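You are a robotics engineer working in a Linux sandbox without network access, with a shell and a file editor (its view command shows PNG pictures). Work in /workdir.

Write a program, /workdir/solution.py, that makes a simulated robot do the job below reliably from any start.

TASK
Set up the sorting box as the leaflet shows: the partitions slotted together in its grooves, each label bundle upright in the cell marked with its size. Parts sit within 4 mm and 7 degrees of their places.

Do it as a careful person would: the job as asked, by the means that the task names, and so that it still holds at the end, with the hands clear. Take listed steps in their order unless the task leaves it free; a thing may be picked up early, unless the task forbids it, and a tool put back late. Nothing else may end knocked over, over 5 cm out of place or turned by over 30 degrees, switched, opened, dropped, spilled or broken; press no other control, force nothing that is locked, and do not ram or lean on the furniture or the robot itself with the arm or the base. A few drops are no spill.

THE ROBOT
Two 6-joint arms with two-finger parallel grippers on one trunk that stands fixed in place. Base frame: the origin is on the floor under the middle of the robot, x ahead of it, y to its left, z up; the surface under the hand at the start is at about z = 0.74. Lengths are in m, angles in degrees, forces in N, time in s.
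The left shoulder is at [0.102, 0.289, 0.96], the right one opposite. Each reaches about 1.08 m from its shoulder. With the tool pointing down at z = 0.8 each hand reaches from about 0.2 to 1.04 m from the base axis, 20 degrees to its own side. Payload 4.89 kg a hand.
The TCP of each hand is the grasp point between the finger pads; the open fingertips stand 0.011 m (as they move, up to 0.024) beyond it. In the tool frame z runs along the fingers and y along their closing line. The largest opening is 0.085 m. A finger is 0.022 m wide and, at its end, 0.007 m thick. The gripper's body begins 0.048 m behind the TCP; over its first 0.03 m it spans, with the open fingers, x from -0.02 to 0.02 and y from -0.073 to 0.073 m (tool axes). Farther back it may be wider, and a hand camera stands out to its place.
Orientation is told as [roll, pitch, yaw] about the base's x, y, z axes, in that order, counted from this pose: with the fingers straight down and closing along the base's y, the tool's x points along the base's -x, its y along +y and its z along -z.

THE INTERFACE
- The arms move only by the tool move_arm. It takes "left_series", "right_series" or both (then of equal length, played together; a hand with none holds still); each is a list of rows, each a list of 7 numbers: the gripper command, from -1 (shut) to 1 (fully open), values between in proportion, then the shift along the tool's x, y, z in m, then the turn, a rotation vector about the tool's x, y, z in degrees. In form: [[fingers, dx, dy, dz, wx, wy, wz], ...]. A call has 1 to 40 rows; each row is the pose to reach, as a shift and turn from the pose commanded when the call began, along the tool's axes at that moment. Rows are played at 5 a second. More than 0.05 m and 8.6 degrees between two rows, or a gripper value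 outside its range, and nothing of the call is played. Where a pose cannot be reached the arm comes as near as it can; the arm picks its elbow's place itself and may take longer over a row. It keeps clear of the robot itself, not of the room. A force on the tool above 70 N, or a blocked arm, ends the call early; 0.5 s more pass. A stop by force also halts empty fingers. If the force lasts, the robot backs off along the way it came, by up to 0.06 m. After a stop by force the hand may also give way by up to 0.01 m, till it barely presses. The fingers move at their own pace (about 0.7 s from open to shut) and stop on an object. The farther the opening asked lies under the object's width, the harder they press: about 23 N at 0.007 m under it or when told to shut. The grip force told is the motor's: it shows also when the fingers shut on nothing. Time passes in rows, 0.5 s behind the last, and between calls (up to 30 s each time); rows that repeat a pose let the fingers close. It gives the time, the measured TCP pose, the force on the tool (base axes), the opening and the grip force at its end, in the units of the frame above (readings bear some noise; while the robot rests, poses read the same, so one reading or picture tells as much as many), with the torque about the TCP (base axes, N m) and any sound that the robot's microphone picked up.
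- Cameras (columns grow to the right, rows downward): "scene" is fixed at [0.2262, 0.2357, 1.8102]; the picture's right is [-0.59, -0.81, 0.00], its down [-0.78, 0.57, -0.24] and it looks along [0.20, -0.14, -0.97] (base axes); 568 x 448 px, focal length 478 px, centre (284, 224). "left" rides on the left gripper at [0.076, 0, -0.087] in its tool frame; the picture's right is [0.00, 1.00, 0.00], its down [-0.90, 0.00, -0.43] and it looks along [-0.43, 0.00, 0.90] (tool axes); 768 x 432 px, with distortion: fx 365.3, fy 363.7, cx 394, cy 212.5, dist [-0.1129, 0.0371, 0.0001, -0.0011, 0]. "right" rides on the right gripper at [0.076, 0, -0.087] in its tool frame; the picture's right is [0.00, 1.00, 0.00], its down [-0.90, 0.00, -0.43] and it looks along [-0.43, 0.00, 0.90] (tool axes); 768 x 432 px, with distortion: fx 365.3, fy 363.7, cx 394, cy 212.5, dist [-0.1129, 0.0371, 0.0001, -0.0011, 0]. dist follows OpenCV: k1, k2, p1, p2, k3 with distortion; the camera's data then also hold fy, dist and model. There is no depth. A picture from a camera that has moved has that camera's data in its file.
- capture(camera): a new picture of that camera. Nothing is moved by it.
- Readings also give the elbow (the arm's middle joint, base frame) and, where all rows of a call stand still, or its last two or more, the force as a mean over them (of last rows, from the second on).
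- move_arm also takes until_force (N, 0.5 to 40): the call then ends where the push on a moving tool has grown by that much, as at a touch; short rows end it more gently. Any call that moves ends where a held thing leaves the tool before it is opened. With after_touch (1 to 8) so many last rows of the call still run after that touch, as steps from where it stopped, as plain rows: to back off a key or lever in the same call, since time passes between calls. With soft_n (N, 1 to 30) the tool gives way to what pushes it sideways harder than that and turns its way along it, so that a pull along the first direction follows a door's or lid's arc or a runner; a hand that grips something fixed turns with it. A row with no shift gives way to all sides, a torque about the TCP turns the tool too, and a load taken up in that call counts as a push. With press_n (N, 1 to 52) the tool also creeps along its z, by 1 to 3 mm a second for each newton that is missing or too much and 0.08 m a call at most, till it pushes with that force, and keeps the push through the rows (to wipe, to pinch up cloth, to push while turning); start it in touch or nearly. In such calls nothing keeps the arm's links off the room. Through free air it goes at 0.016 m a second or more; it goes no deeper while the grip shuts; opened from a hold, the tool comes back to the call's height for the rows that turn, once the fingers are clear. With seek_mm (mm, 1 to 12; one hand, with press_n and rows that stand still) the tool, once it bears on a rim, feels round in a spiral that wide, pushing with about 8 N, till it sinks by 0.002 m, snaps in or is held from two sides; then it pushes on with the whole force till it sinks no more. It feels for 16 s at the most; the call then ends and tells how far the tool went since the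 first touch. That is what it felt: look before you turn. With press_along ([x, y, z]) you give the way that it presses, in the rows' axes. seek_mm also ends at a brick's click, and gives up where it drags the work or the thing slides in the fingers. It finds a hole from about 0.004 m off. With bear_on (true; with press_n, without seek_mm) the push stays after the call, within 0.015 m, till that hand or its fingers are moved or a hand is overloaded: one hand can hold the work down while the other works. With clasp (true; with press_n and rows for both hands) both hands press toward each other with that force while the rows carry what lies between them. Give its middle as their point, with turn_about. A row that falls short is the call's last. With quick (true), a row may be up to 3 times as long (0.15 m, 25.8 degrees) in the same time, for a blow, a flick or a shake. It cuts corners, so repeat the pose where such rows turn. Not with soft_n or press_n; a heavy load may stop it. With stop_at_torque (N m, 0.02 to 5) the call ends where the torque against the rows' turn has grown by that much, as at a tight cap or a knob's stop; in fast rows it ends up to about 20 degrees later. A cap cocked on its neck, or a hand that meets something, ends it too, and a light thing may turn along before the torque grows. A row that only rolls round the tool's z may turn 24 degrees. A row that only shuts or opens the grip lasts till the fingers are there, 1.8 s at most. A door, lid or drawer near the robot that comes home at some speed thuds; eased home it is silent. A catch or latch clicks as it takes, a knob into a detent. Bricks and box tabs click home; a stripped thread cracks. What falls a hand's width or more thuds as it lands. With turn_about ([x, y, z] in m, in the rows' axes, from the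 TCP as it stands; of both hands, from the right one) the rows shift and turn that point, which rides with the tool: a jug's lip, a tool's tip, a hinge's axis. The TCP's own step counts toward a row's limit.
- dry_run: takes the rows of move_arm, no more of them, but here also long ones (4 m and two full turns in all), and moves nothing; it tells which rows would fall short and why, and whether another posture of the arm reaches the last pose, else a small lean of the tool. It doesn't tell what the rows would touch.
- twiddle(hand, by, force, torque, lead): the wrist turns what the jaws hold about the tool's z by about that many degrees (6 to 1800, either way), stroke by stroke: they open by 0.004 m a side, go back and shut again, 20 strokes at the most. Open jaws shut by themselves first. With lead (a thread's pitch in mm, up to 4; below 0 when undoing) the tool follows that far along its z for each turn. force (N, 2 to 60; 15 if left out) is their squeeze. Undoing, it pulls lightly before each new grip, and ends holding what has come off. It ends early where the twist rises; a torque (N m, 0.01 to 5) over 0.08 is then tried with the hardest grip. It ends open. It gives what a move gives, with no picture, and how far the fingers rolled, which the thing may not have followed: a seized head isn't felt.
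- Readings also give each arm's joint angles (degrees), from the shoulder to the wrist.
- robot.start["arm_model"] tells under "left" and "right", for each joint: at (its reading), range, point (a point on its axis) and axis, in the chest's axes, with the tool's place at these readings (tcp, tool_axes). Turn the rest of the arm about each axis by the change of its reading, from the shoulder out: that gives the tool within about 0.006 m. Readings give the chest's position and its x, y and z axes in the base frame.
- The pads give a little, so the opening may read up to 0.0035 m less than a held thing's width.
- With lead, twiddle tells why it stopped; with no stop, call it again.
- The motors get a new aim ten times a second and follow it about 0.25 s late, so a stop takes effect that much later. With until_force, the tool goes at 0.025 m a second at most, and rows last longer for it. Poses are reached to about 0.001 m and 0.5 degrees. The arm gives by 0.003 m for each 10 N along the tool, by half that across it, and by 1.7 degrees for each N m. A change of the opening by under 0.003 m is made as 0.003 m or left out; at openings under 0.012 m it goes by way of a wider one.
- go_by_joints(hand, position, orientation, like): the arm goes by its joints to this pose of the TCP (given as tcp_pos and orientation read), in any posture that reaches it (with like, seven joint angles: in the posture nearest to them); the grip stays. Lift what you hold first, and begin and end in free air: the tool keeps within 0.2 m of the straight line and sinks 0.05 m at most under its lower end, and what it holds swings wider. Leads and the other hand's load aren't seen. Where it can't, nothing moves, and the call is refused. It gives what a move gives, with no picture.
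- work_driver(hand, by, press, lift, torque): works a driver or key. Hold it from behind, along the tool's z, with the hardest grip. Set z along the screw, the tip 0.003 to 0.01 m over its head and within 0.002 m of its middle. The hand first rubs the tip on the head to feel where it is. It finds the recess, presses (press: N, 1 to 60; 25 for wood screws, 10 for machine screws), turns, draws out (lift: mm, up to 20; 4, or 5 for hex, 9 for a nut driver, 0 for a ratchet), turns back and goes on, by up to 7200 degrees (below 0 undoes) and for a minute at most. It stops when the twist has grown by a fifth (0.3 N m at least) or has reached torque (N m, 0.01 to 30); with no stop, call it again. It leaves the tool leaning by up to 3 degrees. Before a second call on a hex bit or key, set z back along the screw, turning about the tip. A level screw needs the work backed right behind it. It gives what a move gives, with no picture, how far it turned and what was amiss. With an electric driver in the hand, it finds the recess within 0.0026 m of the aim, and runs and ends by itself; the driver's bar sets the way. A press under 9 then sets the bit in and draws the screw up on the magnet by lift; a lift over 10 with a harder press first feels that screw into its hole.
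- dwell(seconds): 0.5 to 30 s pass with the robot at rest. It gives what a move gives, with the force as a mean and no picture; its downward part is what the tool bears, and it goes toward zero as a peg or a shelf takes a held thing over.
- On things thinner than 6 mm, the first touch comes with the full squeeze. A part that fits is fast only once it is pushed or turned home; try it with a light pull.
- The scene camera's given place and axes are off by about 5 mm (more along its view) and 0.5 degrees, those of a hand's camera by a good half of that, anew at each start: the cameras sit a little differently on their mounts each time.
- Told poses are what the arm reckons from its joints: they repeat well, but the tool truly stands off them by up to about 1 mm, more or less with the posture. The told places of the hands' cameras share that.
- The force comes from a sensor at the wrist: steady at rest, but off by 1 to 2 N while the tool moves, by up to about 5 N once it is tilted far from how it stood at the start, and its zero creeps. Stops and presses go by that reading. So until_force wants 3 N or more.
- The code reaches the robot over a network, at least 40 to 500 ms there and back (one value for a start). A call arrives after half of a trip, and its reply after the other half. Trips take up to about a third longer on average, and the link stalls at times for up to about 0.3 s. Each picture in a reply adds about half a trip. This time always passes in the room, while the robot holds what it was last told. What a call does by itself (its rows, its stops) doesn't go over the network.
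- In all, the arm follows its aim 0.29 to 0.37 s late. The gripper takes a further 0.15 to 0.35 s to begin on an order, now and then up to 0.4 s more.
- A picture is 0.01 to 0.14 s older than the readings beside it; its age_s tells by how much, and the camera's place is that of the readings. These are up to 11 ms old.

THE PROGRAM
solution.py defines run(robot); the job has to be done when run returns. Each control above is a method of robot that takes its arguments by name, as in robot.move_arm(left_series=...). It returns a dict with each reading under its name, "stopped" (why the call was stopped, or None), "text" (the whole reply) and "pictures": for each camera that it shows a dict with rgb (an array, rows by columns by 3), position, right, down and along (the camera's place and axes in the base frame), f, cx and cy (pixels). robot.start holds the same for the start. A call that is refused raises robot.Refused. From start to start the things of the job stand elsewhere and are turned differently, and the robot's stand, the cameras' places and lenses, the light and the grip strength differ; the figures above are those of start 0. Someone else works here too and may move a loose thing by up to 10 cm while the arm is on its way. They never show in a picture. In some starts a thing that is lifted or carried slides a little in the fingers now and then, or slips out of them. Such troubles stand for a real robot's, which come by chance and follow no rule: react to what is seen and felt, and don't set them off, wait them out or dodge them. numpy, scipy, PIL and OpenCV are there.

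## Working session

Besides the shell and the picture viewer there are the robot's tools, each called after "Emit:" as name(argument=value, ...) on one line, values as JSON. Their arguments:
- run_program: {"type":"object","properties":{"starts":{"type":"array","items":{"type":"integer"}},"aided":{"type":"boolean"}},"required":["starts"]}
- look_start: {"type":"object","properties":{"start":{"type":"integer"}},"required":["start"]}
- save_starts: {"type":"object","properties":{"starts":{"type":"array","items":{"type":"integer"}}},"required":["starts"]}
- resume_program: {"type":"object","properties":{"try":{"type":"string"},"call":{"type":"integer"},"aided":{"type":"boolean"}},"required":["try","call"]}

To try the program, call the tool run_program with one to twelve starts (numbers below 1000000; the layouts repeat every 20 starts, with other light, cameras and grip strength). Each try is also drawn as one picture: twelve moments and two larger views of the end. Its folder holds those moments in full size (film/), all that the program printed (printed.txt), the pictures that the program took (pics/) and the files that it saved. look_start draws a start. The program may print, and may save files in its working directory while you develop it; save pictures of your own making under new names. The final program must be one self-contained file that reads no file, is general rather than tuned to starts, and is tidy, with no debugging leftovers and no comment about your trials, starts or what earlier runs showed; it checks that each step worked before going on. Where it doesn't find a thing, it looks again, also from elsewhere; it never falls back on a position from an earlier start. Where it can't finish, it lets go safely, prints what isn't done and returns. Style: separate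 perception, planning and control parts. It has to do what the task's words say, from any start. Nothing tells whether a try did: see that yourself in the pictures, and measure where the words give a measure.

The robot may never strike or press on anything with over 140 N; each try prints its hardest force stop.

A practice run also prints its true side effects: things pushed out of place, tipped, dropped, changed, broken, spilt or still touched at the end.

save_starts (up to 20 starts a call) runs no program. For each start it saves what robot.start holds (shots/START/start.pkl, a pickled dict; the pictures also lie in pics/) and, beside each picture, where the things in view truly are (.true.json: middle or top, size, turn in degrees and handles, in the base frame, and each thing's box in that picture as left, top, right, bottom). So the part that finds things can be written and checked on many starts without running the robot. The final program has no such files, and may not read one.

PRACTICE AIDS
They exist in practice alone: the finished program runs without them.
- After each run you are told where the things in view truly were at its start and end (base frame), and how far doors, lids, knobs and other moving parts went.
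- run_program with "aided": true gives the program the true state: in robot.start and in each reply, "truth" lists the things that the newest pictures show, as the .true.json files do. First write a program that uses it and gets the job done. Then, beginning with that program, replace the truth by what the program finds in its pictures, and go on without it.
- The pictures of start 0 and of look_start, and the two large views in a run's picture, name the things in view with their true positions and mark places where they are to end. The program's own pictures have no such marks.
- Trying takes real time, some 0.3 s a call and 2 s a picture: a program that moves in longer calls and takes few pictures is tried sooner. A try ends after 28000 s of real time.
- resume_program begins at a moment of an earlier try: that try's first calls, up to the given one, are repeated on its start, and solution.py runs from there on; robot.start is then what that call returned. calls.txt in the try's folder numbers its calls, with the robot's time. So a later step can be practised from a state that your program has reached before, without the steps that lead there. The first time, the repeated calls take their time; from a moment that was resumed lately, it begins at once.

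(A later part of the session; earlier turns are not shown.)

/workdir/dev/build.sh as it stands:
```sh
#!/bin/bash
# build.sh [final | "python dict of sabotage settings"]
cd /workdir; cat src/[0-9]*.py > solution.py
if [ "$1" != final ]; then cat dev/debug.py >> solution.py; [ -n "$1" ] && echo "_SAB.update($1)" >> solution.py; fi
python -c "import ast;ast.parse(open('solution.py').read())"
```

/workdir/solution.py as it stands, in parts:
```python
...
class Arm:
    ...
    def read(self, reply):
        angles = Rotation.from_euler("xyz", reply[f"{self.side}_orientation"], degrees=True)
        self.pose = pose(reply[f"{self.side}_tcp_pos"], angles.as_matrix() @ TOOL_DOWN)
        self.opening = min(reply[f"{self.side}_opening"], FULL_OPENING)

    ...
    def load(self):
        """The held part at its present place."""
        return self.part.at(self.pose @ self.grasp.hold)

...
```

```bash
cd /workdir; cat dev/debug.py; cat dev/lg.sh; ls runs dev tmp
```

```text
# ---------------------------------------------------------------- development hooks
import time as _time, pickle as _pickle, traceback as _tb
np.set_printoptions(precision=1, suppress=True, linewidth=200)
_LOG = open("log.txt", "w"); _N = [0]; _JOB = [None]; _T = [0.0]; _CALLS = []
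def _log(*a): print("%6.1f" % _T[0], *a, file=_LOG, flush=True)
def _tw(p):
    t = to_twist(p); return "%s %s" % (t[:3] * 1e3, np.degrees(t[3:]))
def _draw(views, things, tag):
    ims = []
    for view in views:
        im = np.clip(view.image, 0, 255).astype(np.uint8)[:, :, ::-1].copy()
        for t in things:
            if t is None or t.pose is None: continue
            _, p, _ = visible_edges(view, t, _JOB[0].scene.others(t))
            for u in view.project(p): cv2.circle(im, tuple(np.round(u * 16).astype(int)), 8, (255, 0, 255), -1, cv2.LINE_AA, 4)
        ims.append(im[::-1, ::-1])
    while len(ims) % 2: ims.append(ims[0] * 0)
    _N[0] += 1
    cv2.imwrite("dbg_%03d_%s.jpg" % (_N[0], tag), np.vstack([np.hstack(ims[i:i + 2]) for i in range(0, len(ims), 2)]))
    return "dbg%d" % _N[0]
def _wrap(owner, name, after=None, before=None):
    f = getattr(owner, name) if not isinstance(owner, dict) else owner[name]
    def g(*a, **k):
        if before: before(*a, **k)
        r = f(*a, **k)
        if after: after(r, *a, **k)
        return r
    if isinstance(owner, dict): owner[name] = g
    else: setattr(owner, name, g)
def _keep(kind, r, views, thing, others, *rest):
    _CALLS.append(dict(kind=kind, t=_T[0], views=[(v.n, v.pose, v.hands, v.camera.gains) for v in views], name=thing.name, racked=thing.shape in RACKED.values(), pose=thing.pose,
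                       others=[(o.name, o.shape is HOLDERS[LONG], o.pose) for o in others], rest=rest, found=r[0] and r[0].pose, q=r[1]))
_G = globals()
_wrap(_G, "follow", lambda r, v, t, *a: (_log("   follow", t.name, "q%.2f" % r[1], _tw(inverse(t.pose) @ r[0].pose)), _keep("follow", r, v, t, *a)))
_wrap(_G, "search", lambda r, v, t, *a: (_log("   search", t.name, "q%.2f" % r[1], r[0] and _tw(r[0].pose)), _keep("search", r, v, t, *a)))
_wrap(_G, "search_fallen", lambda r, v, t, *a: (_log("   search_fallen", t.name, "q%.2f" % r[1], r[0] and _tw(r[0].pose), _draw(v, [r[0]], "fallen")), _keep("fallen", r, v, t, *a)))
_wrap(Planner, "move", lambda r, s, p: _log("  plan", s.side, p.name, r and ("grasp", _tw(r.grasp.hold), round(r.grasp.width * 1e3), round(r.grasp.opening * 1e3), "cost %.1f" % r.grasp.cost, r.rest is not None and _tw(r.rest))))
_wrap(_G, "release_height", lambda r, *a: _log("  release height %.1f" % (r * 1e3)))
_wrap(Scene, "calibrate", lambda r, s, v: _log("  calibrate", r, "fix", _tw(v[0].camera.fix), "box", _tw(s.box.pose), edge_support(v, s.box, s.others(s.box))))
_wrap(Scene, "take_stock", lambda r, s, v: _log("  stock", _draw(v, [s.box] + s.others(s.box), "stock"), "missing", [p.name for p in s.parts if p.pose is None]))
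_wrap(Scene, "track_held", lambda r, s, v, p, c: _log("  held vs seat", r, _tw(inverse(s.seat_of(p)) @ p.pose), _draw(v, [s.box, p], "held")))
_wrap(Scene, "track", lambda r, s, v, p, *a: len(v) <= 4 and p.pose is not None and _log("  track", p.name, r, "seated", s.is_seated(p), _tw(inverse(s.seat_of(p)) @ p.pose), _draw(v, [p], "track") if len(v) <= 2 or not r else ""))
_STATES = []
def _state(s, p):
    sc = s.scene; _STATES.append(dict(t=_T[0], side=s.side, part=p.name, box=sc.box.pose, parts=[q.pose for q in sc.parts], holders=[(h.shape is HOLDERS[LONG], h.pose) for h in sc.holders], overview=[(v.n, v.pose, v.hands, v.camera.gains) for v in sc.overview]))
_wrap(Planner, "move", None, _state)
_wrap(Lookout, "view", lambda r, s, *a: setattr(r, "n", s.robot.n))
_wrap(Mishap, "__init__", None, lambda s, *a: _log("MISHAP", *a))
for _o, _ns in ((Job, ("pick", "insert", "set_down", "install", "put_aside", "hand_over", "recover", "finish")), (Lookout, ("survey", "look_at", "look_round", "search_for", "inspect"))):
    for _n in _ns:
        _wrap(_o, _n, None, (lambda n: lambda s, *a, **k: _log(">", n, *[x.name if isinstance(x, Thing) else x.side for x in a if isinstance(x, (Thing, Arm))]))(_n))
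_SAB = {}; _PLAN = {}; _PHASE = [None]
def _sabotage(arm, k):
    """_PLAN[name] = (phase, share): opens the fingers on the way."""
    if arm.side != "left" or not arm.part or arm.part.name not in _PLAN or _PHASE[0] != "insert": return False
    phase, share = _PLAN[arm.part.name]; rows = k["left_series"]
    if (phase == "entry") != ("until_force" in k): return False
    del _PLAN[arm.part.name]; n = max(1, int(len(rows) * share)); wide = 2 * (arm.grasp.width + 0.012) / FULL_OPENING - 1
    tail = (rows + [rows[-1]] * 5)[n:n + 4]
    k["left_series"] = rows[:n] + [[wide, *r[1:]] for r in tail] + [[wide, *tail[-1][1:]]] * 3 + [[-1, *tail[-1][1:]]] * 6
    k.pop("until_force", None); print("SABOTAGE", arm.part.name, phase, round(share, 2)); return True
def _plan_sabotage(robot):
    rng = np.random.default_rng(int(abs(sum(robot.start["left_tcp_pos"]) + sum(robot.start["right_tcp_pos"])) * 1e4) + _SAB.get("seed", 0))
    for part in parts_in_order():
        if rng.random() < _SAB.get("bundle" if part.is_bundle else "partition", 0):
            _PLAN[part.name] = ("entry" if rng.random() < _SAB.get("entry", 0) else "carry", rng.uniform(*_SAB.get("share", (0, 0.8))))
_wrap(Job, "insert", None, lambda s: _PHASE.__setitem__(0, "insert"))
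_wrap(Job, "advance", None, lambda s, p: _PHASE.__setitem__(0, None))
_wrap(Job, "recover", None, lambda s: _PHASE.__setitem__(0, None))
class _Robot:
    def dwell(s, **k):
        s.n += 1; r = s.r.dwell(**k); _T[0] = r["time"]; return r
    def __init__(s, robot): s.r = robot; s.start = robot.start; s.Refused = robot.Refused; s.n = 0; s.caps = []
    def __getattr__(s, name): return getattr(s.r, name)
    def capture(s, **k):
        s.n += 1; r = s.r.capture(**k); j = _JOB[0]
        s.caps.append(dict(n=s.n, side=k["camera"], hands=[(a.pose, a.opening) for a in (j.arm, j.helper)]))
        _log("     #%d capture" % s.n, k["camera"]); return r
    def dry_run(s, **k):
        s.n += 1; r = s.r.dry_run(**k)
        if "fall short" in r["text"]: _log("     #%d dry" % s.n, r["text"][:150])
        return r
    def move_arm(s, **k):
        side = "left" if "left_series" in k else "right"; arm = _JOB[0].arm if side == "left" else _JOB[0].helper
        dropped = _sabotage(arm, k)
        s.n += 1; r = s.r.move_arm(**k); _T[0] = r["time"]
        if dropped: r["stopped"] = "SABOTAGE drop"
        row = np.array(k[side + "_series"][-1]); aim = arm.aim @ from_twist(np.r_[row[1:4], np.radians(row[4:])]); arm.read(r)
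        _log("     #%d %s rows %d%s at" % (s.n, side[0], len(k[side + "_series"]), " feel" * ("until_force" in k)), arm.pose[:3, 3] * 1e3, "off", _tw(inverse(aim) @ arm.pose), "op %.1f" % (arm.opening * 1e3),
             "F", np.array(r[side + "_contact_force"]), "j7 %.0f" % r[side + "_joint angles"][-1], (r["stopped"] or "")[:70], *["%s: %s" % (key, str(r[key])[:80]) for key in r if "sound" in key or "reach" in key or "heard" in key])
        return r
_wrap(Job, "__init__", lambda r, s, *a: _JOB.__setitem__(0, s))
_run = run
def run(robot):
    t0 = _time.process_time(); robot = _Robot(robot); _plan_sabotage(robot)
    try: _run(robot)
    except Exception: print(_tb.format_exc()[-1500:])
    _pickle.dump(robot.caps, open("caps.pkl", "wb")); _pickle.dump(_CALLS, open("fits.pkl", "wb")); _pickle.dump(_STATES, open("states.pkl", "wb"))
    print("calls", robot.n, "pics", len(robot.caps), "cpu %.0f" % (_time.process_time() - t0))
#!/bin/bash
# condensed log: lg.sh dir [from_time] [to_time]   (env P = pattern, W = width)
awk -v a=${2:-0} -v b=${3:-99999} '$1>=a && $1<=b' $1/log.txt | grep -E "${P:-stopped|search|held vs|track|plan|release|MISHAP|> |calib|sound|stock|dry|reach}" | sed -E 's/ +/ /g; s/\[ /[/g; s/ \]/]/g; s/ partition//; s/bundle //; s/stopped in row ([0-9]+) \([a-z ]+\): the /STOP\1 /' | uniq | cut -c1-${W:-160}
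dev:
base.py
build.sh
cal0.py
common.py
crop.py
crop2.py
debug.py
drops.py
faces.py
faces2.py
faces3.py
lg.sh
mont.py
par.sh
reachmap.py
show.py
t1.py
t10.py
t11.py
t12.py
t13.py
t14.py
t15.py
t16.py
t17.py
t18.py
t2.py
t3.py
t4.py
t5.py
t6.py
t7.py
t8.py
t9.py
vis.py

runs:
002_start0
003_start0
004_start0
005_start0
006_start22
006_start23
007_start22
007_start23
007_start24
007_start25
007_start29
007_start35
008_start27
009_start27
010_start27
011_start40
011_start42
011_start43
011_start45
011_start46
011_start54
012_start43
013_start43
014_start43
014_start44
014_start45
014_start46
014_start48
014_start54
015_start43
015_start44
015_start48
015_start57
016_start44
016_start48
016_start54
016_start61
017_start21
017_start26
017_start30
017_start33

tmp:
a.png
b.png
colours.pkl
corr0.npy
drops_0.pkl
drops_1.pkl
drops_2.pkl
faces.pkl
fallen_cover_0.pkl
fallen_cover_1.pkl
l.txt
m.png
m0.png
m12.png
m16.png
m4.png
m8.png
o.png
o0.txt
o1.txt
o2
re_fallen_0.pkl
re_fallen_1.pkl
re_follow_0.pkl
re_follow_1.pkl
re_search_0.pkl
re_search_1.pkl
src_v1
src_v2
src_v3
src_v4
v.png
```

```bash
cd /workdir; cp -r src tmp/src_v5; dev/build.sh "dict(partition=0.85,bundle=0.2,entry=0.2,share=(0.35,0.95),seed=1)"; tail -2 solution.py; python -m pyflakes solution.py 2>&1 | head
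```

```text
    print("calls", robot.n, "pics", len(robot.caps), "cpu %.0f" % (_time.process_time() - t0))
_SAB.update(dict(partition=0.85,bundle=0.2,entry=0.2,share=(0.35,0.95),seed=1))
python3.13: No module named pyflakes
```

Emit:
run_program(starts=[21,30,32,38])

```text
start 21: the program ran to its end; ended at 799 s after 388 calls; force stops 0; side effects: none; picture: runs/018_start21/film.png
truly, at the start (base frame, m): long partition middle [0.505, 0.118, 0.766], turned -90.0 degrees; cross partition middle [0.43, 0.118, 0.77], turned -90.0 degrees; cross partition middle [0.355, 0.118, 0.77], turned -90.0 degrees; label bundle middle [0.505, -0.178, 0.773], turned -86.0 degrees; label bundle middle [0.554, -0.125, 0.773], turned 75.0 degrees; label bundle middle [0.546, -0.245, 0.773], turned -108.0 degrees; label bundle middle [0.267, -0.034, 0.769], turned 42.0 degrees; label bundle middle [0.286, -0.136, 0.773], turned -135.0 degrees; label bundle middle [0.526, -0.008, 0.773], turned 169.0 degrees; sorting box leaflet middle [0.737, 0.017, 0.873], turned -98.0 degrees; red t-shirt middle [0.585, -0.428, 0.767], its own corners (two of the hem, then the upper outer ends) [[0.674, -0.408, 0.746], [0.604, -0.349, 0.759], [0.53, -0.34, 0.755], [0.62, -0.529, 0.745]], the middle of its top edge [0.478, -0.395, 0.758], 24% lying open; folded teal t-shirt middle [0.435, 0.336, 0.77], turned -89.0 degrees; folded teal t-shirt middle [0.441, 0.341, 0.75], turned -91.0 degrees; shirt tray middle [0.47, -0.435, 0.76], turned -90.0 degrees; yellow t-shirt middle [0.36, -0.427, 0.766], its own corners (two of the hem, then the upper outer ends) [[0.416, -0.382, 0.76], [0.413, -0.414, 0.745], [0.357, -0.399, 0.745], [0.414, -0.531, 0.745]], the middle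 of its top edge [0.326, -0.443, 0.748], 23% lying open; sorting box middle [0.43, -0.045, 0.772], turned -90.0 degrees
truly, at the end (base frame, m): cross partition middle [0.431, -0.021, 0.782], turned 0.0 degrees; cross partition middle [0.431, -0.07, 0.782], turned 0.0 degrees; label bundle middle [0.449, 0.002, 0.785], turned -90.0 degrees; label bundle middle [0.448, -0.046, 0.785], turned -90.0 degrees; label bundle middle [0.449, -0.094, 0.785], turned -90.0 degrees; label bundle middle [0.413, 0.002, 0.785], turned -90.0 degrees; label bundle middle [0.413, -0.045, 0.785], turned -90.0 degrees; label bundle middle [0.413, -0.092, 0.785], turned -90.0 degrees
SABOTAGE long partition carry 0.63
Trying again: the long partition has slipped out of the fingers.
SABOTAGE left cross partition carry 0.82
Trying again: the left cross partition has slipped out of the fingers.
SABOTAGE right cross partition carry 0.92
Trying again: the right cross partition has slipped out of the fingers.
All parts are in their places.
calls 388 pics 111 cpu 84

start 30: the program ran to its end; ended at 908 s after 428 calls; force stops 0; side effects: none; picture: runs/018_start30/film.png
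truly, at the start (base frame, m): long partition middle [0.505, 0.118, 0.766], turned -90.0 degrees; cross partition middle [0.43, 0.118, 0.77], turned -90.0 degrees; cross partition middle [0.355, 0.118, 0.77], turned -90.0 degrees; label bundle middle [0.532, -0.195, 0.773], turned -148.0 degrees; label bundle middle [0.386, -0.25, 0.773], turned -97.0 degrees; label bundle middle [0.305, -0.227, 0.773], turned 127.0 degrees; label bundle middle [0.276, -0.137, 0.771], turned -142.0 degrees; label bundle middle [0.411, -0.174, 0.773], turned 176.0 degrees; label bundle middle [0.512, -0.076, 0.773], turned -171.0 degrees; red t-shirt middle [0.585, -0.428, 0.767], its own corners (two of the hem, then the upper outer ends) [[0.674, -0.408, 0.746], [0.604, -0.349, 0.759], [0.53, -0.34, 0.755], [0.62, -0.529, 0.745]], the middle of its top edge [0.478, -0.395, 0.758], 24% lying open; shirt tray middle [0.47, -0.435, 0.76], turned -90.0 degrees; sorting box leaflet middle [0.727, -0.067, 0.873], turned -96.0 degrees; yellow t-shirt middle [0.36, -0.427, 0.766], its own corners (two of the hem, then the upper outer ends) [[0.416, -0.382, 0.76], [0.413, -0.414, 0.745], [0.357, -0.399, 0.745], [0.414, -0.531, 0.745]], the middle of its top edge [0.326, -0.443, 0.748], 23% lying open; folded teal t-shirt middle [0.435, 0.336, 0.77], turned -89.0 degrees; sorting box middle [0.43, -0.045, 0.772], turned -90.0 degrees; folded teal t-shirt middle [0.441, 0.341, 0.75], turned -91.0 degrees
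truly, at the end (base frame, m): long partition middle [0.431, -0.045, 0.778], turned -88.0 degrees; cross partition middle [0.43, -0.021, 0.782], turned 2.0 degrees; cross partition middle [0.432, -0.069, 0.782], turned -178.0 degrees; label bundle middle [0.449, 0.003, 0.785], turned -88.0 degrees; label bundle middle [0.45, -0.045, 0.785], turned -88.0 degrees; label bundle middle [0.451, -0.092, 0.785], turned -88.0 degrees; label bundle middle [0.412, 0.003, 0.785], turned -88.0 degrees; label bundle middle [0.413, -0.045, 0.785], turned -88.0 degrees; label bundle middle [0.415, -0.093, 0.785], turned -87.0 degrees
SABOTAGE long partition carry 0.41
Trying again: the long partition has slipped out of the fingers.
Trying again: the long partition has slipped out of the fingers.
SABOTAGE left cross partition carry 0.83
Trying again: the left cross partition has slipped out of the fingers.
SABOTAGE right cross partition carry 0.65
Trying again: the right cross partition has slipped out of the fingers.
All parts are in their places.
calls 428 pics 119 cpu 103

start 32: the program ran to its end; ended at 1008 s after 416 calls; force stops 0; side effects: none; picture: runs/018_start32/film.png
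truly, at the start (base frame, m): long partition middle [0.555, 0.118, 0.766], turned -90.0 degrees; cross partition middle [0.48, 0.118, 0.77], turned -90.0 degrees; cross partition middle [0.405, 0.118, 0.77], turned -90.0 degrees; label bundle middle [0.387, -0.273, 0.773], turned 118.0 degrees; label bundle middle [0.461, -0.232, 0.773], turned -16.0 degrees; label bundle middle [0.612, -0.081, 0.773], turned -78.0 degrees; label bundle middle [0.344, -0.191, 0.773], turned -177.0 degrees; label bundle middle [0.388, -0.069, 0.773], turned -163.0 degrees; label bundle middle [0.542, -0.234, 0.773], turned -90.0 degrees; folded teal t-shirt middle [0.485, 0.336, 0.77], turned -89.0 degrees; yellow t-shirt middle [0.41, -0.427, 0.766], its own corners (two of the hem, then the upper outer ends) [[0.466, -0.382, 0.76], [0.464, -0.414, 0.745], [0.407, -0.399, 0.745], [0.464, -0.531, 0.745]], the middle of its top edge [0.376, -0.443, 0.748], 23% lying open; folded teal t-shirt middle [0.491, 0.342, 0.75], turned -91.0 degrees; sorting box leaflet middle [0.792, -0.044, 0.873], turned -97.0 degrees; shirt tray middle [0.52, -0.435, 0.76], turned -90.0 degrees; red t-shirt middle [0.636, -0.427, 0.767], its own corners (two of the hem, then the upper outer ends) [[0.725, -0.408, 0.746], [0.654, -0.349, 0.759], [0.58, -0.34, 0.755], [0.671, -0.529, 0.745]], the middle of its top edge [0.528, -0.395, 0.758], 24% lying open; sorting box middle [0.48, -0.045, 0.772], turned -90.0 degrees
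truly, at the end (base frame, m): cross partition middle [0.48, -0.07, 0.782], turned 179.0 degrees; cross partition middle [0.48, -0.021, 0.782], turned 179.0 degrees; label bundle middle [0.499, 0.002, 0.785], turned -91.0 degrees; label bundle middle [0.499, -0.047, 0.785], turned -91.0 degrees; label bundle middle [0.498, -0.094, 0.785], turned -91.0 degrees; label bundle middle [0.463, 0.002, 0.785], turned -90.0 degrees; label bundle middle [0.462, -0.045, 0.785], turned -92.0 degrees; label bundle middle [0.461, -0.093, 0.785], turned -88.0 degrees
SABOTAGE long partition carry 0.45
Trying again: the long partition has slipped out of the fingers.
SABOTAGE left cross partition carry 0.4
Trying again: the left cross partition has slipped out of the fingers.
SABOTAGE right cross partition carry 0.51
Trying again: the right cross partition has slipped out of the fingers.
SABOTAGE bundle M carry 0.59
Trying again: the bundle M has slipped out of the fingers.
All parts are in their places.
calls 416 pics 113 cpu 96

start 38: the program ran to its end; ended at 1417 s after 651 calls; force stops 0; side effects: none; picture: runs/018_start38/film.png
truly, at the start (base frame, m): long partition middle [0.555, 0.168, 0.766], turned -90.0 degrees; cross partition middle [0.48, 0.168, 0.77], turned -90.0 degrees; cross partition middle [0.405, 0.168, 0.77], turned -90.0 degrees; label bundle middle [0.546, -0.225, 0.773], turned 2.0 degrees; label bundle middle [0.476, -0.187, 0.773], turned -4.0 degrees; label bundle middle [0.347, -0.061, 0.773], turned -138.0 degrees; label bundle middle [0.565, 0.018, 0.773], turned -76.0 degrees; label bundle middle [0.591, -0.085, 0.773], turned -82.0 degrees; label bundle middle [0.375, -0.192, 0.773], turned -130.0 degrees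; red t-shirt middle [0.636, -0.377, 0.767], its own corners (two of the hem, then the upper outer ends) [[0.725, -0.358, 0.746], [0.654, -0.299, 0.759], [0.58, -0.29, 0.755], [0.671, -0.479, 0.745]], the middle of its top edge [0.528, -0.345, 0.758], 24% lying open; folded teal t-shirt middle [0.485, 0.386, 0.77], turned -89.0 degrees; folded teal t-shirt middle [0.491, 0.392, 0.75], turned -91.0 degrees; shirt tray middle [0.52, -0.385, 0.76], turned -90.0 degrees; sorting box middle [0.48, 0.005, 0.772], turned -90.0 degrees; sorting board middle [0.475, 0.01, 0.749], turned -90.0 degrees; sorting box leaflet middle [0.798, -0.018, 0.873], turned -91.0 degrees
truly, at the end (base frame, m): long partition middle [0.48, 0.004, 0.778], turned -90.0 degrees; cross partition middle [0.481, -0.02, 0.782], turned 0.0 degrees; cross partition middle [0.481, 0.028, 0.782], turned 0.0 degrees; label bundle middle [0.499, 0.052, 0.785], turned -90.0 degrees; label bundle middle [0.5, 0.004, 0.785], turned -90.0 degrees; label bundle middle [0.499, -0.044, 0.785], turned -90.0 degrees; label bundle middle [0.463, 0.051, 0.785], turned -89.0 degrees; label bundle middle [0.463, 0.002, 0.785], turned -90.0 degrees; label bundle middle [0.463, -0.044, 0.785], turned -89.0 degrees
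SABOTAGE long partition carry 0.61
Trying again: the long partition has slipped out of the fingers.
SABOTAGE left cross partition carry 0.79
Trying again: the left cross partition has slipped out of the fingers.
Trying again: the right cross partition has slipped out of the fingers.
Trying again: the fingers have missed the right cross partition.
SABOTAGE right cross partition carry 0.44
Trying again: the right cross partition has slipped out of the fingers.
SABOTAGE bundle S carry 0.76
Trying again: the bundle S has slipped out of the fingers.
SABOTAGE bundle XXL carry 0.51
Trying again: the bundle XXL has slipped out of the fingers.
Trying again: the bundle XXXL has slipped out of the fingers.
All parts are in their places.
calls 651 pics 157 cpu 156
```

View /workdir/runs/018_start32/film.png

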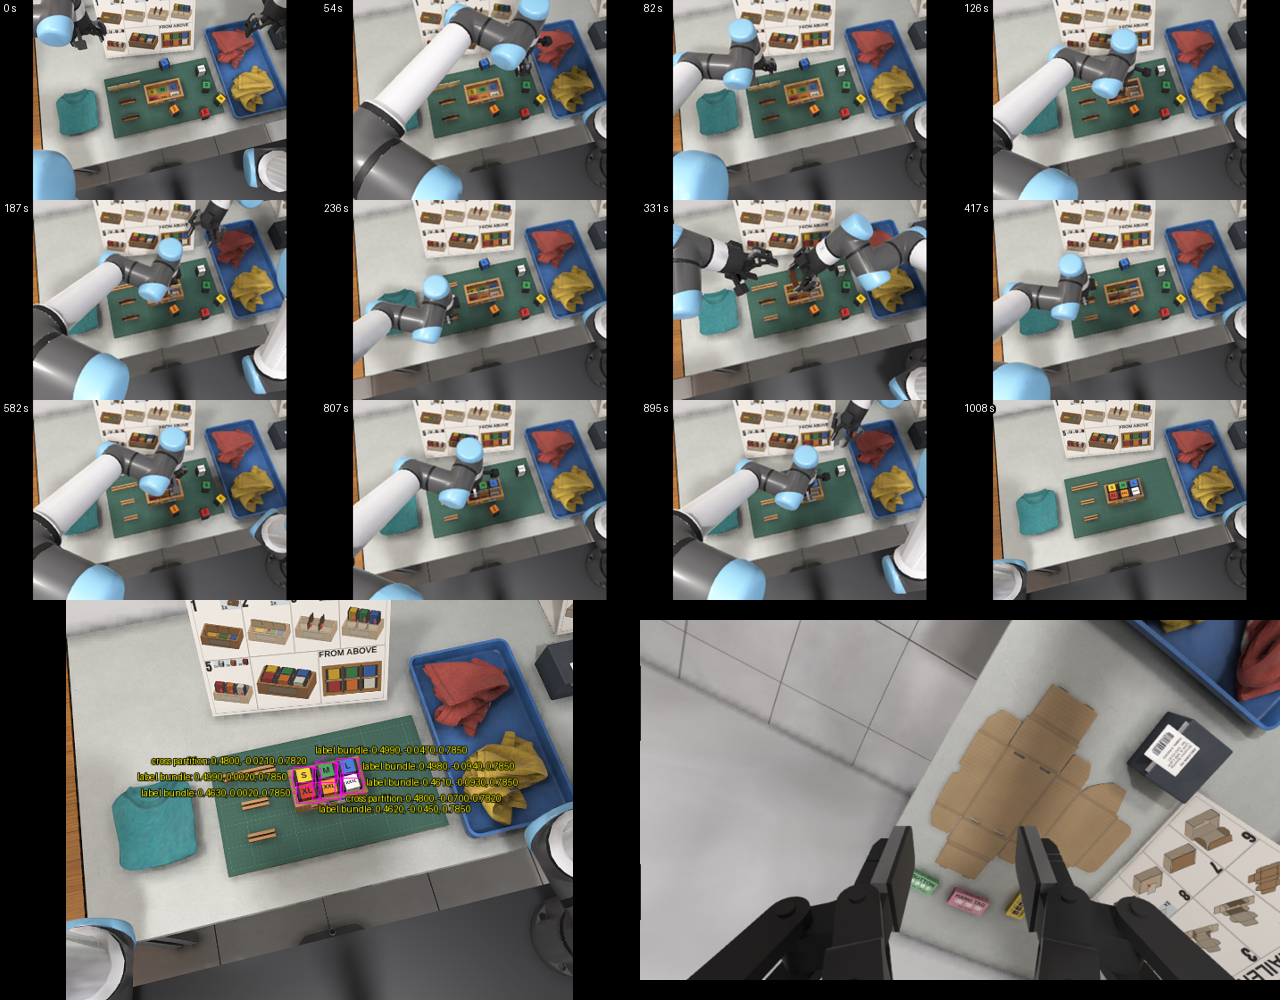

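```bash
cd /workdir; for s in 21 32; do P="track|inspect" dev/lg.sh runs/018_start$s | tail -11; done; ls runs/018_start32/pics | tail -5; P="MISHAP|> |plan|search_fallen|stopped" dev/lg.sh runs/018_start38 | head -120
```

```text
 762.4 track XXXL True seated True [-0.8 -0.1 0.1] [-0.1 -0.1 0.5] dbg46
 762.4 > inspect
 787.5 track long True seated True [-0.9 -0. 0.] [-0.2 0. -0.] 
 787.5 track left cross True seated True [-0.2 -0.2 0.6] [-0.4 -0.4 0.1] 
 787.5 track right cross True seated True [0.2 0.3 0.5] [0.4 -0.3 -0.1] 
 787.5 track S True seated True [0.2 0.6 -0.3] [0.4 -0.2 -0.2] 
 787.5 track M True seated True [0.5 -0.4 -0.2] [-0. -0.1 0.1] 
 787.5 track L True seated True [0.2 0. -0.3] [0.2 0.6 0.3] 
 787.5 track XL True seated True [0.6 -0.1 -0.3] [-0.6 -0.5 0.5] 
 787.5 track XXL True seated True [-0.2 -0.6 -0.2] [-1.1 -0.1 0.] 
 787.5 track XXXL True seated True [-1.3 -0.1 -0.1] [-0. 0.7 0.6] 
 962.2 track XXXL True seated True [-0.4 -0. -0.] [-0.3 0.5 2.9] dbg44
 962.2 > inspect
 996.4 track long True seated True [0.1 0. 0.1] [0.2 0.1 -0.1] 
 996.4 track left cross True seated True [0.4 -0.5 -0.3] [-0.8 -0.8 0.2] 
 996.4 track right cross True seated True [0.5 0.6 0.6] [0.6 -0.1 -0.6] 
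 996.4 track S True seated True [0.9 0.9 -0.2] [0.3 -0.6 -0.4] 
 996.4 track M True seated True [1.7 1.3 -0.2] [0.2 -0.1 -0.5] 
 996.4 track L True seated True [0.7 1.5 -0.3] [0.8 0.3 -0.1] 
 996.4 track XL True seated True [0.7 0.8 -0.2] [0. -0.9 0.5] 
 996.4 track XXL True seated True [0.1 0.3 -0.1] [-0.3 -0.1 -1.] 
 996.4 track XXXL True seated True [-0.4 0.1 -0.1] [0.1 0.6 2.7] 
461_left.png
463_left.json
463_left.png
466_left.json
466_left.png
 63.3 > install long
 63.3 > look_at long
 77.8 plan left long ('grasp', '[0. 0. 44.4] [180. 0. 0.]', 3, 23, 'cost 4.7', False)
 77.8 > pick left long
 91.6 > insert
 96.1 MISHAP the long has slipped out of the fingers
 96.1 > recover
 101.7 > look_round long
 119.6 search_fallen long q1.01 [487.8 19.2 780.1] [11.9 12.1 -89.3] dbg3
 119.6 > look_at long
 140.4 plan left long ('grasp', '[0. 0. 44.4] [0. 180. 0.]', 3, 23, 'cost 0.1', False)
 140.4 > pick left long
 152.0 > insert
 182.2 > install left cross
 182.2 > look_at left cross
 198.9 plan left left cross ('grasp', '[0. 0. 59.4] [180. 0. 0.]', 3, 23, 'cost 0.1', False)
 198.9 > pick left left cross
 211.2 > insert
 217.5 MISHAP the left cross has slipped out of the fingers
 217.5 > recover
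 221.2 > look_round left cross
 239.3 search_fallen left cross q0.98 [468.8 27. 784.5] [-0.5 25.8 3.8] dbg10
 239.3 > look_at left cross
 255.2 plan left left cross ('grasp', '[0. 0. 59.4] [0. 180. 0.]', 3, 23, 'cost 0.0', False)
 255.2 > pick left left cross
 266.7 > insert
 297.5 > install right cross
 297.5 > look_at right cross
 311.5 plan left right cross ('grasp', '[0. 0. 59.4] [180. 0. 0.]', 3, 23, 'cost 0.2', False)
 311.5 > pick left right cross
 323.7 #155 l rows 6 at [480.3 167.7 889.3] off [-0. -0.3 0.] [-0.4 -0.1 0.3] op 0.0 F [-0.1 0.2 0.1] j7 -75 STOP5 held thing left the tool; the comman
 323.7 MISHAP the right cross has slipped out of the fingers
 323.7 > recover
 325.9 > look_round right cross
 345.4 search_fallen right cross q1.08 [479.6 168. 762.3] [79.7 -79.6 -62.2] dbg17
 345.4 > look_at right cross
 360.9 plan left right cross None
 366.3 plan right right cross ('grasp', '[-15. 0. 3.3] [-58. 58. -75.8]', 74, 85, 'cost 0.2', False)
 366.3 > pick right right cross
 378.3 MISHAP the fingers have missed the right cross
 378.3 > recover
 384.3 > survey
 416.1 > look_at right cross
 430.2 plan left right cross None
 435.6 plan right right cross ('grasp', '[-3.6 0. 4.6] [-58.3 58.3 -75.6]', 74, 85, 'cost 0.5', False)
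 435.6 > pick right right cross
 459.6 > hand_over
 488.1 > insert
 497.5 MISHAP the right cross has slipped out of the fingers
 497.5 > recover
 501.2 > look_round right cross
 520.1 search_fallen right cross q1.04 [469.9 -21.8 797.] [-13.8 119.8 -120.6] dbg21
 520.1 > look_at right cross
 537.2 plan left right cross None
 544.2 plan right right cross ('grasp', '[-21.5 0. 15.] [69.5 69.5 69.1]', 74, 85, 'cost 3.8', False)
 544.2 > pick right right cross
 565.6 > hand_over
 597.5 > insert
 633.9 > install S
 633.9 > look_at S
 650.0 plan left S ('grasp', '[0. 0. 33.4] [127.3 127.3 0.]', 42, 62, 'cost 5.0', False)
 650.0 > pick left S
 665.7 > insert
 672.2 MISHAP the S has slipped out of the fingers
 672.2 > recover
 675.8 > look_round S
 694.0 search_fallen S q1.02 [497.7 55.9 807.9] [-41.4 -41.7 -83.2] dbg28
 694.0 > look_at S
 707.0 plan left S ('grasp', '[0. 0. 28.7] [0. 90. 0.]', 30, 50, 'cost 0.1', '[381.2 73.8 770.4] [-69.3 -69.3 -69.3]')
 707.0 > pick left S
 723.0 > set_down left
 731.9 #325 l rows 13 feel at [381.5 73.8 799.7] off [0. 0.3 -8.6] [0. -0.2 0.2] op 29.9 F [-0.3 0.3 1.] j7 -60 STOP8 force on the tool changed by as much
 739.5 > look_at S
 745.6 plan left S ('grasp', '[-0. 0. 37.4] [0. 135. 0.]', 30, 50, 'cost 0.1', '[381.2 73.8 773.4] [0. 0. 90.]')
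 745.6 > pick left S
 764.3 > set_down left
 777.7 #347 l rows 13 feel at [381.5 100.6 799.4] off [5.1 -0.3 -5.6] [-0.1 0.2 0.1] op 29.9 F [-0.2 0.2 0.7] j7 93 STOP9 force on the tool changed by as much
 785.5 > look_at S
 794.2 plan left S ('grasp', '[0. 0. 34.7] [180. -0. 0.]', 30, 50, 'cost 0.0', False)
 794.2 > pick left S
 807.2 > insert
 841.1 > install M
 841.1 > look_at M
 859.5 plan left M ('grasp', '[0. 0. 34.7] [0. 180. 0.]', 30, 50, 'cost 0.0', False)
 859.5 > pick left M
 871.2 > insert
 901.3 > install L
 901.3 > look_at L
 916.2 plan left L ('grasp', '[0. 0. 34.7] [0. 180. 0.]', 30, 50, 'cost 0.3', False)
 916.2 > pick left L
 927.8 > insert
 957.1 > install XL
 957.1 > look_at XL
 972.5 plan left XL ('grasp', '[0. 0. 34.7] [0. 180. 0.]', 30, 44, 'cost 1.6', False)
 972.5 > pick left XL
 986.1 > insert
1013.8 > install XXL
1013.8 > look_at XXL
1030.5 plan left XXL ('grasp', '[0. 0. 34.7] [0. 180. 0.]', 30, 50, 'cost 0.0', False)
1030.5 > pick left XXL
1043.0 > insert
1047.6 MISHAP the XXL has slipped out of the fingers
1047.6 > recover
1051.2 > look_round XXL
1070.5 search_fallen XXL q1.04 [408.5 19.1 773.5] [-135.8 117.9 -0.2] dbg48
1070.5 > look_at XXL
1087.1 plan left XXL ('grasp', '[0. 0. 33.4] [-0. -0. -90.]', 42, 62, 'cost 2.0', '[541.3 -146.1 773.4] [180. 0. 0.]')
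1087.1 > pick left XXL
1105.2 > set_down left
1114.8 #509 l rows 13 feel at [541.7 -145.9 810.5] off [-0.2 -0.4 -11.8] [0.3 0.2 0.2] op 42.1 F [-0.9 1. 1.7] j7 129 STOP7 force on the tool changed by as much
1122.5 > look_at XXL
1132.2 plan left XXL ('grasp', '[0. 0. 37.4] [0. 45. 0.]', 30, 50, 'cost 0.5', '[381.3 73.9 770.4] [-69.3 -69.3 -69.3]')
1132.2 > pick left XXL
1150.2 > set_down left
1163.1 #532 l rows 13 feel at [381.2 47.2 795.6] off [4.6 -0.1 -5.] [0.1 0. -0.1] op 29.9 F [-0.1 0.3 2.1] j7 -33 STOP10 force on the tool changed by as muc
1171.0 > look_at XXL
1178.1 plan left XXL ('grasp', '[-0. 0. 37.4] [0. 135. 0.]', 30, 50, 'cost 0.1', '[541.3 -146.1 773.4] [0. 0. 180.]')
1178.1 > pick left XXL
1196.9 > set_down left
1209.7 #554 l rows 12 feel at [515.3 -146.2 800.1] off [6.2 0.1 -5.5] [0.1 0.1 -0.2] op 29.9 F [0.6 0.3 0.9] j7 -139 STOP9 force on the tool changed by as much
```

```bash
cd /workdir; P="." dev/lg.sh runs/018_start38 360 386; echo; P="." dev/lg.sh runs/018_start38 435 460; ls runs/018_start38/dbg_01[6-9]*
```

```text
 360.9 #171 l rows 13 at [458.9 168.1 889.7] off [0.1 0.2 -0.4] [-0. -0.2 -0.2] op 84.9 F [-0.3 0.2 0.] j7 -74 
 360.9 #172 capture left
 360.9 follow right cross q1.06 [-0.1 0.9 0.] [1. 0.1 -0.3]
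 360.9 track right cross True seated False [1.7 -188. 1.4] [80. 80.6 61.3] dbg18
 360.9 plan left right cross None
 366.3 #173 l rows 21 at [250.1 799.8 1200.7] off [0.1 -0.2 -0.7] [-0.1 -0.2 -0.2] op 84.9 F [-0.3 0.3 -0.4] j7 -22 
 366.3 plan right right cross ('grasp', '[-15. 0. 3.3] [-58. 58. -75.8]', 74, 85, 'cost 0.2', False)
 366.3 > pick right right cross
 374.9 #175 r rows 21 at [421.3 -18.7 949.6] off [1.7 -0.7 -0.5] [0.1 0. 0.] op 85.0 F [-0.2 0.3 -0.3] j7 45 
 378.3 #176 r rows 9 at [461.4 168.2 821.8] off [2.9 0.5 -1.] [-0.2 -0.1 -0.1] op 85.0 F [0.4 -0.2 -0.2] j7 45 
 378.3 MISHAP the fingers have missed the right cross
 378.3 > recover
 382.6 #179 r rows 7 at [461. 168.7 841.7] off [2.9 0.9 -0.8] [-0.1 -0.1 -0.1] op 85.0 F [-0.3 0.5 0.] j7 45 
 384.3 #180 r rows 5 at [461.1 168.9 889.8] off [2.3 1. -0.4] [-0.1 -0.1 -0.1] op 85.0 F [-0.1 0. -0.2] j7 45 
 384.3 > survey

 435.6 #202 l rows 21 at [250. 800. 1200.2] off [-0. 0. -0.2] [0.3 -0.1 0.] op 84.9 F [-0.1 0.1 -0.1] j7 -22 
 435.6 plan right right cross ('grasp', '[-3.6 0. 4.6] [-58.3 58.3 -75.6]', 74, 85, 'cost 0.5', False)
 435.6 > pick right right cross
 443.8 #204 r rows 21 at [425.2 -47.7 958.5] off [0.2 -0.5 -0.1] [0.1 0. 0.2] op 85.0 F [0. -0.1 -0.7] j7 44 
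 447.4 #205 r rows 10 at [474.6 168.5 820.8] off [1.1 0.7 -0.1] [0. 0.2 0.] op 85.0 F [0.3 -0.2 0.] j7 44 
 449.9 #206 r rows 9 feel at [474.9 168.9 802.5] off [0.8 1.1 -0.3] [0. 0.2 0.] op 85.0 F [-0.6 -0.2 -0.2] j7 44 
 452.8 #207 r rows 11 feel at [474.8 168.6 767.3] off [0.9 0.6 -0.1] [0. 0.2 -0.1] op 85.0 F [0.2 -0.7 0.2] j7 44 
 455.1 #208 r rows 5 at [474.8 168.6 767.3] off [0.8 0.5 -0.1] [0. 0.2 0.] op 74.1 F [0.2 -0.5 -0.1] j7 44 
 457.3 #209 r rows 7 at [474.9 168.4 787.4] off [0.6 0.2 -0.2] [0. 0.1 0.] op 74.1 F [-0.4 0.3 -0.3] j7 44 
 459.6 #210 r rows 8 at [474.8 168. 889.4] off [0.6 -0.2 -0.1] [0. 0.1 0.] op 74.1 F [0. 0. -0.6] j7 44 
 459.6 > hand_over
runs/018_start38/dbg_016_track.jpg
runs/018_start38/dbg_017_fallen.jpg
runs/018_start38/dbg_018_track.jpg
runs/018_start38/dbg_019_stock.jpg
```

```bash
cd /workdir; P="MISHAP|> |plan|search_fallen|stopped" dev/lg.sh runs/018_start30 60 480 | head -70
```

```text
 63.3 > install long
 63.3 > look_at long
 78.3 plan left long ('grasp', '[0. 0. 44.4] [180. 0. 0.]', 3, 23, 'cost 0.1', False)
 78.3 > pick left long
 91.9 > insert
 96.2 MISHAP the long has slipped out of the fingers
 96.2 > recover
 101.9 > look_round long
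 120.8 search_fallen long q1.03 [446.9 -32.8 779.1] [11.9 -11.7 88.4] dbg3
 120.8 > look_at long
 140.0 plan left long ('grasp', '[-12. 0. 44.4] [180. 0. 0.]', 3, 23, 'cost 2.1', False)
 140.0 > pick left long
 152.2 #66 l rows 6 at [447.5 -32.3 913.6] off [0. -0. 0.8] [-0. 0. 0.1] op 0.0 F [0.7 -0.6 0.4] j7 -49 STOP6 held thing left the tool; the comman
 152.2 MISHAP the long has slipped out of the fingers
 152.2 > recover
 154.4 > look_round long
 172.7 search_fallen long q1.04 [449.1 -38.1 778.4] [10.8 12.2 -92.5] dbg5
 172.7 > look_at long
 191.8 plan left long ('grasp', '[-12. 0. 44.4] [180. 0. 0.]', 3, 23, 'cost 2.8', False)
 191.8 > pick left long
 204.8 > insert
 235.0 > install left cross
 235.0 > look_at left cross
 251.1 plan left left cross ('grasp', '[0. 0. 59.4] [180. 0. 0.]', 3, 23, 'cost 0.1', False)
 251.1 > pick left left cross
 262.7 > insert
 269.2 MISHAP the left cross has slipped out of the fingers
 269.2 > recover
 272.9 > look_round left cross
 292.6 search_fallen left cross q1.03 [431.8 -21.8 786.] [1.1 -9.9 -0.2] dbg12
 292.6 > look_at left cross
 309.2 plan left left cross ('grasp', '[0. 0. 59.4] [0. 180. 0.]', 3, 23, 'cost 0.0', False)
 309.2 > pick left left cross
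 321.2 > insert
 352.9 > install right cross
 352.9 > look_at right cross
 368.0 plan left right cross ('grasp', '[0. 0. 59.4] [180. 0. 0.]', 3, 23, 'cost 0.1', False)
 368.0 > pick left right cross
 380.6 > insert
 386.6 MISHAP the right cross has slipped out of the fingers
 386.6 > recover
 390.4 > look_round right cross
 409.2 search_fallen right cross q1.05 [421.3 -31.7 796.2] [-22.5 -114.7 115.6] dbg19
 409.2 > look_at right cross
 426.4 plan left right cross None
 433.6 plan right right cross ('grasp', '[-39. 0. 4.7] [69.4 69.4 69.2]', 74, 85, 'cost 1.3', False)
 433.6 > pick right right cross
 454.6 > hand_over
```

```bash
cd /workdir; awk 'length>110 {print FILENAME":"FNR": "length}' src/*.py; cat > dev/unused.py <<'E'
import ast,collections,sys,re
src=open('/workdir/solution.py').read().split('# ---------------------------------------------------------------- development hooks')[0]
t=ast.parse(src); used=collections.Counter(); defs=[]
for n in ast.walk(t):
    if isinstance(n,ast.Name) and isinstance(n.ctx,ast.Load): used[n.id]+=1
    elif isinstance(n,ast.Attribute) and isinstance(n.ctx,ast.Load): used[n.attr]+=1
    if isinstance(n,(ast.FunctionDef,ast.ClassDef)): defs.append(n.name)
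    if isinstance(n,ast.Name) and isinstance(n.ctx,ast.Store): defs.append(n.id)
    if isinstance(n,ast.Attribute) and isinstance(n.ctx,ast.Store): defs.append(n.attr)
    if isinstance(n,ast.arg): defs.append(n.arg)
print(sorted({d for d in defs if not used[d]}))
E
python dev/unused.py; python - <<'E'
import pickle
s=pickle.load(open('/workdir/shots/3/start.pkl','rb'))
print(s.keys())
print(s['arm_model']['left'] if isinstance(s['arm_model']['left'],list) else {k:(v if k!='joints' else v[:2]) for k,v in s['arm_model']['left'].items()})
for i in range(20):
    s=pickle.load(open(f'/workdir/shots/{i}/start.pkl','rb')); print(i,s['chest position'],s['left_tcp_pos'],s['right_tcp_pos'], s['left_orientation'])
E
```

```text
src/20_models.py:20: 115
src/20_models.py:215: 111
src/35_search.py:123: 113
src/40_plan.py:141: 113
src/40_plan.py:142: 119
src/40_plan.py:208: 112
src/40_plan.py:281: 112
src/50_control.py:51: 122
src/50_control.py:56: 116
src/50_control.py:67: 113
src/55_lookout.py:43: 121
src/55_lookout.py:44: 112
src/60_job.py:35: 116
src/60_job.py:73: 112
['TAB_HEIGHT', '_', '__init__', 'run']
dict_keys(['stopped', 'text', 'time', 'left_tcp_pos', 'left_orientation', 'left_contact_force', 'left_ft_torque', 'left_opening', 'left_grasp_force', 'left_joint angles', 'left_elbow', 'right_tcp_pos', 'right_orientation', 'right_contact_force', 'right_ft_torque', 'right_opening', 'right_grasp_force', 'right_joint angles', 'right_elbow', 'chest position', 'chest axes', 'pictures', 'arm_model'])
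{'at': [17.46, 9.38, 0.0, 93.41, 102.8, 89.98, 17.48], 'range': [[-170.0, 170.0], [-95.0, 112.0], [0.0, 0.0], [2.0, 164.0], [-66.0, 273.0], [-170.0, 170.0], [-175.0, 175.0]], 'point': [[0.06, 0.42, 0.0], [0.0186, 0.2884, 0.0], [0.0186, 0.2884, 0.0], [0.124, 0.3925, 0.4193], [0.4887, 0.2778, 0.3325], [0.4505, 0.1567, 0.3325], [0.5459, 0.1266, 0.2325]], 'axis': [[0.0, 0.0, -1.0], [0.3, 0.9539, 0.0], [0.0, 0.0, 0.0], [0.3, 0.9539, 0.0], [-0.3, -0.9539, 0.0], [0.9539, -0.3, 0.0], [0.0001, 0.0004, 1.0]], 'slides': [False, False, False, False, False, False, False], 'tcp': [0.5459, 0.1266, 0.0905], 'tool_axes': [[-1.0, -0.0003, 0.0001], [-0.0003, 1.0, -0.0004], [-0.0001, -0.0004, -1.0]]}
0 [0.0, -0.0002, 0.9601] [0.6437, 0.4667, 1.0151] [0.5854, -0.1706, 1.0474] [0.0, 0.0, 0.0]
1 [0.0001, 0.0001, 0.9601] [0.6447, 0.2773, 1.0486] [0.5947, -0.2638, 1.0096] [0.0, 0.1, 0.0]
2 [0.0, -0.0, 0.9599] [0.546, 0.2514, 1.0461] [0.712, -0.3267, 1.0228] [0.0, 0.0, 0.1]
3 [0.0, -0.0001, 0.9601] [0.5459, 0.1268, 1.0506] [0.5442, -0.3755, 1.0963] [0.0, 0.0, 0.0]
4 [-0.0001, 0.0, 0.96] [0.522, 0.2041, 1.016] [0.687, -0.2896, 0.999] [0.1, -0.2, -0.3]
5 [0.0001, -0.0002, 0.9601] [0.5953, 0.4354, 1.006] [0.6058, -0.0939, 1.0309] [0.0, 0.0, 0.0]
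6 [0.0001, -0.0002, 0.9601] [0.7041, 0.3522, 1.0014] [0.4937, -0.265, 1.0697] [0.0, 0.0, 0.0]
7 [-0.0001, -0.0, 0.96] [0.4503, 0.3896, 1.0138] [0.5579, -0.0516, 1.0461] [0.0, 0.0, 0.0]
8 [-0.0, -0.0002, 0.96] [0.5496, 0.1101, 1.045] [0.6498, -0.403, 1.0822] [0.0, 0.0, 0.0]
9 [0.0001, -0.0001, 0.9602] [0.674, 0.3574, 0.9989] [0.534, -0.1697, 1.0649] [0.0, 0.0, 0.0]
10 [0.0001, -0.0, 0.9601] [0.6782, 0.1867, 1.0081] [0.6053, -0.2712, 1.0824] [0.0, 0.0, 0.0]
11 [0.0002, 0.0, 0.9601] [0.5519, 0.097, 1.0904] [0.6534, -0.3378, 1.1042] [0.0, 0.0, 0.0]
12 [-0.0, -0.0002, 0.96] [0.5529, 0.0906, 1.0173] [0.5711, -0.3764, 1.0986] [0.0, 0.0, 0.0]
13 [-0.0, 0.0001, 0.96] [0.559, 0.2552, 1.0818] [0.5226, -0.2034, 1.0551] [-0.1, 0.0, 0.0]
14 [0.0001, 0.0002, 0.96] [0.6486, 0.3061, 1.0509] [0.6797, -0.2267, 1.0071] [0.0, 0.0, 0.0]
15 [0.0001, 0.0, 0.96] [0.6243, 0.2923, 1.0665] [0.628, -0.2243, 1.0344] [0.0, 0.0, 0.0]
16 [-0.0, 0.0, 0.96] [0.4956, 0.2616, 1.0946] [0.6423, -0.1017, 1.006] [0.0, 0.0, 0.0]
17 [-0.0001, 0.0, 0.96] [0.666, 0.2577, 1.0509] [0.6037, -0.2616, 1.0287] [0.0, 0.0, 0.0]
18 [-0.0, -0.0001, 0.96] [0.5247, 0.1972, 1.1015] [0.4909, -0.2701, 1.0737] [0.0, 0.0, 0.0]
19 [0.0002, 0.0002, 0.96] [0.5794, 0.2062, 1.0147] [0.6621, -0.2873, 1.0014] [0.0, 0.0, 0.0]
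```

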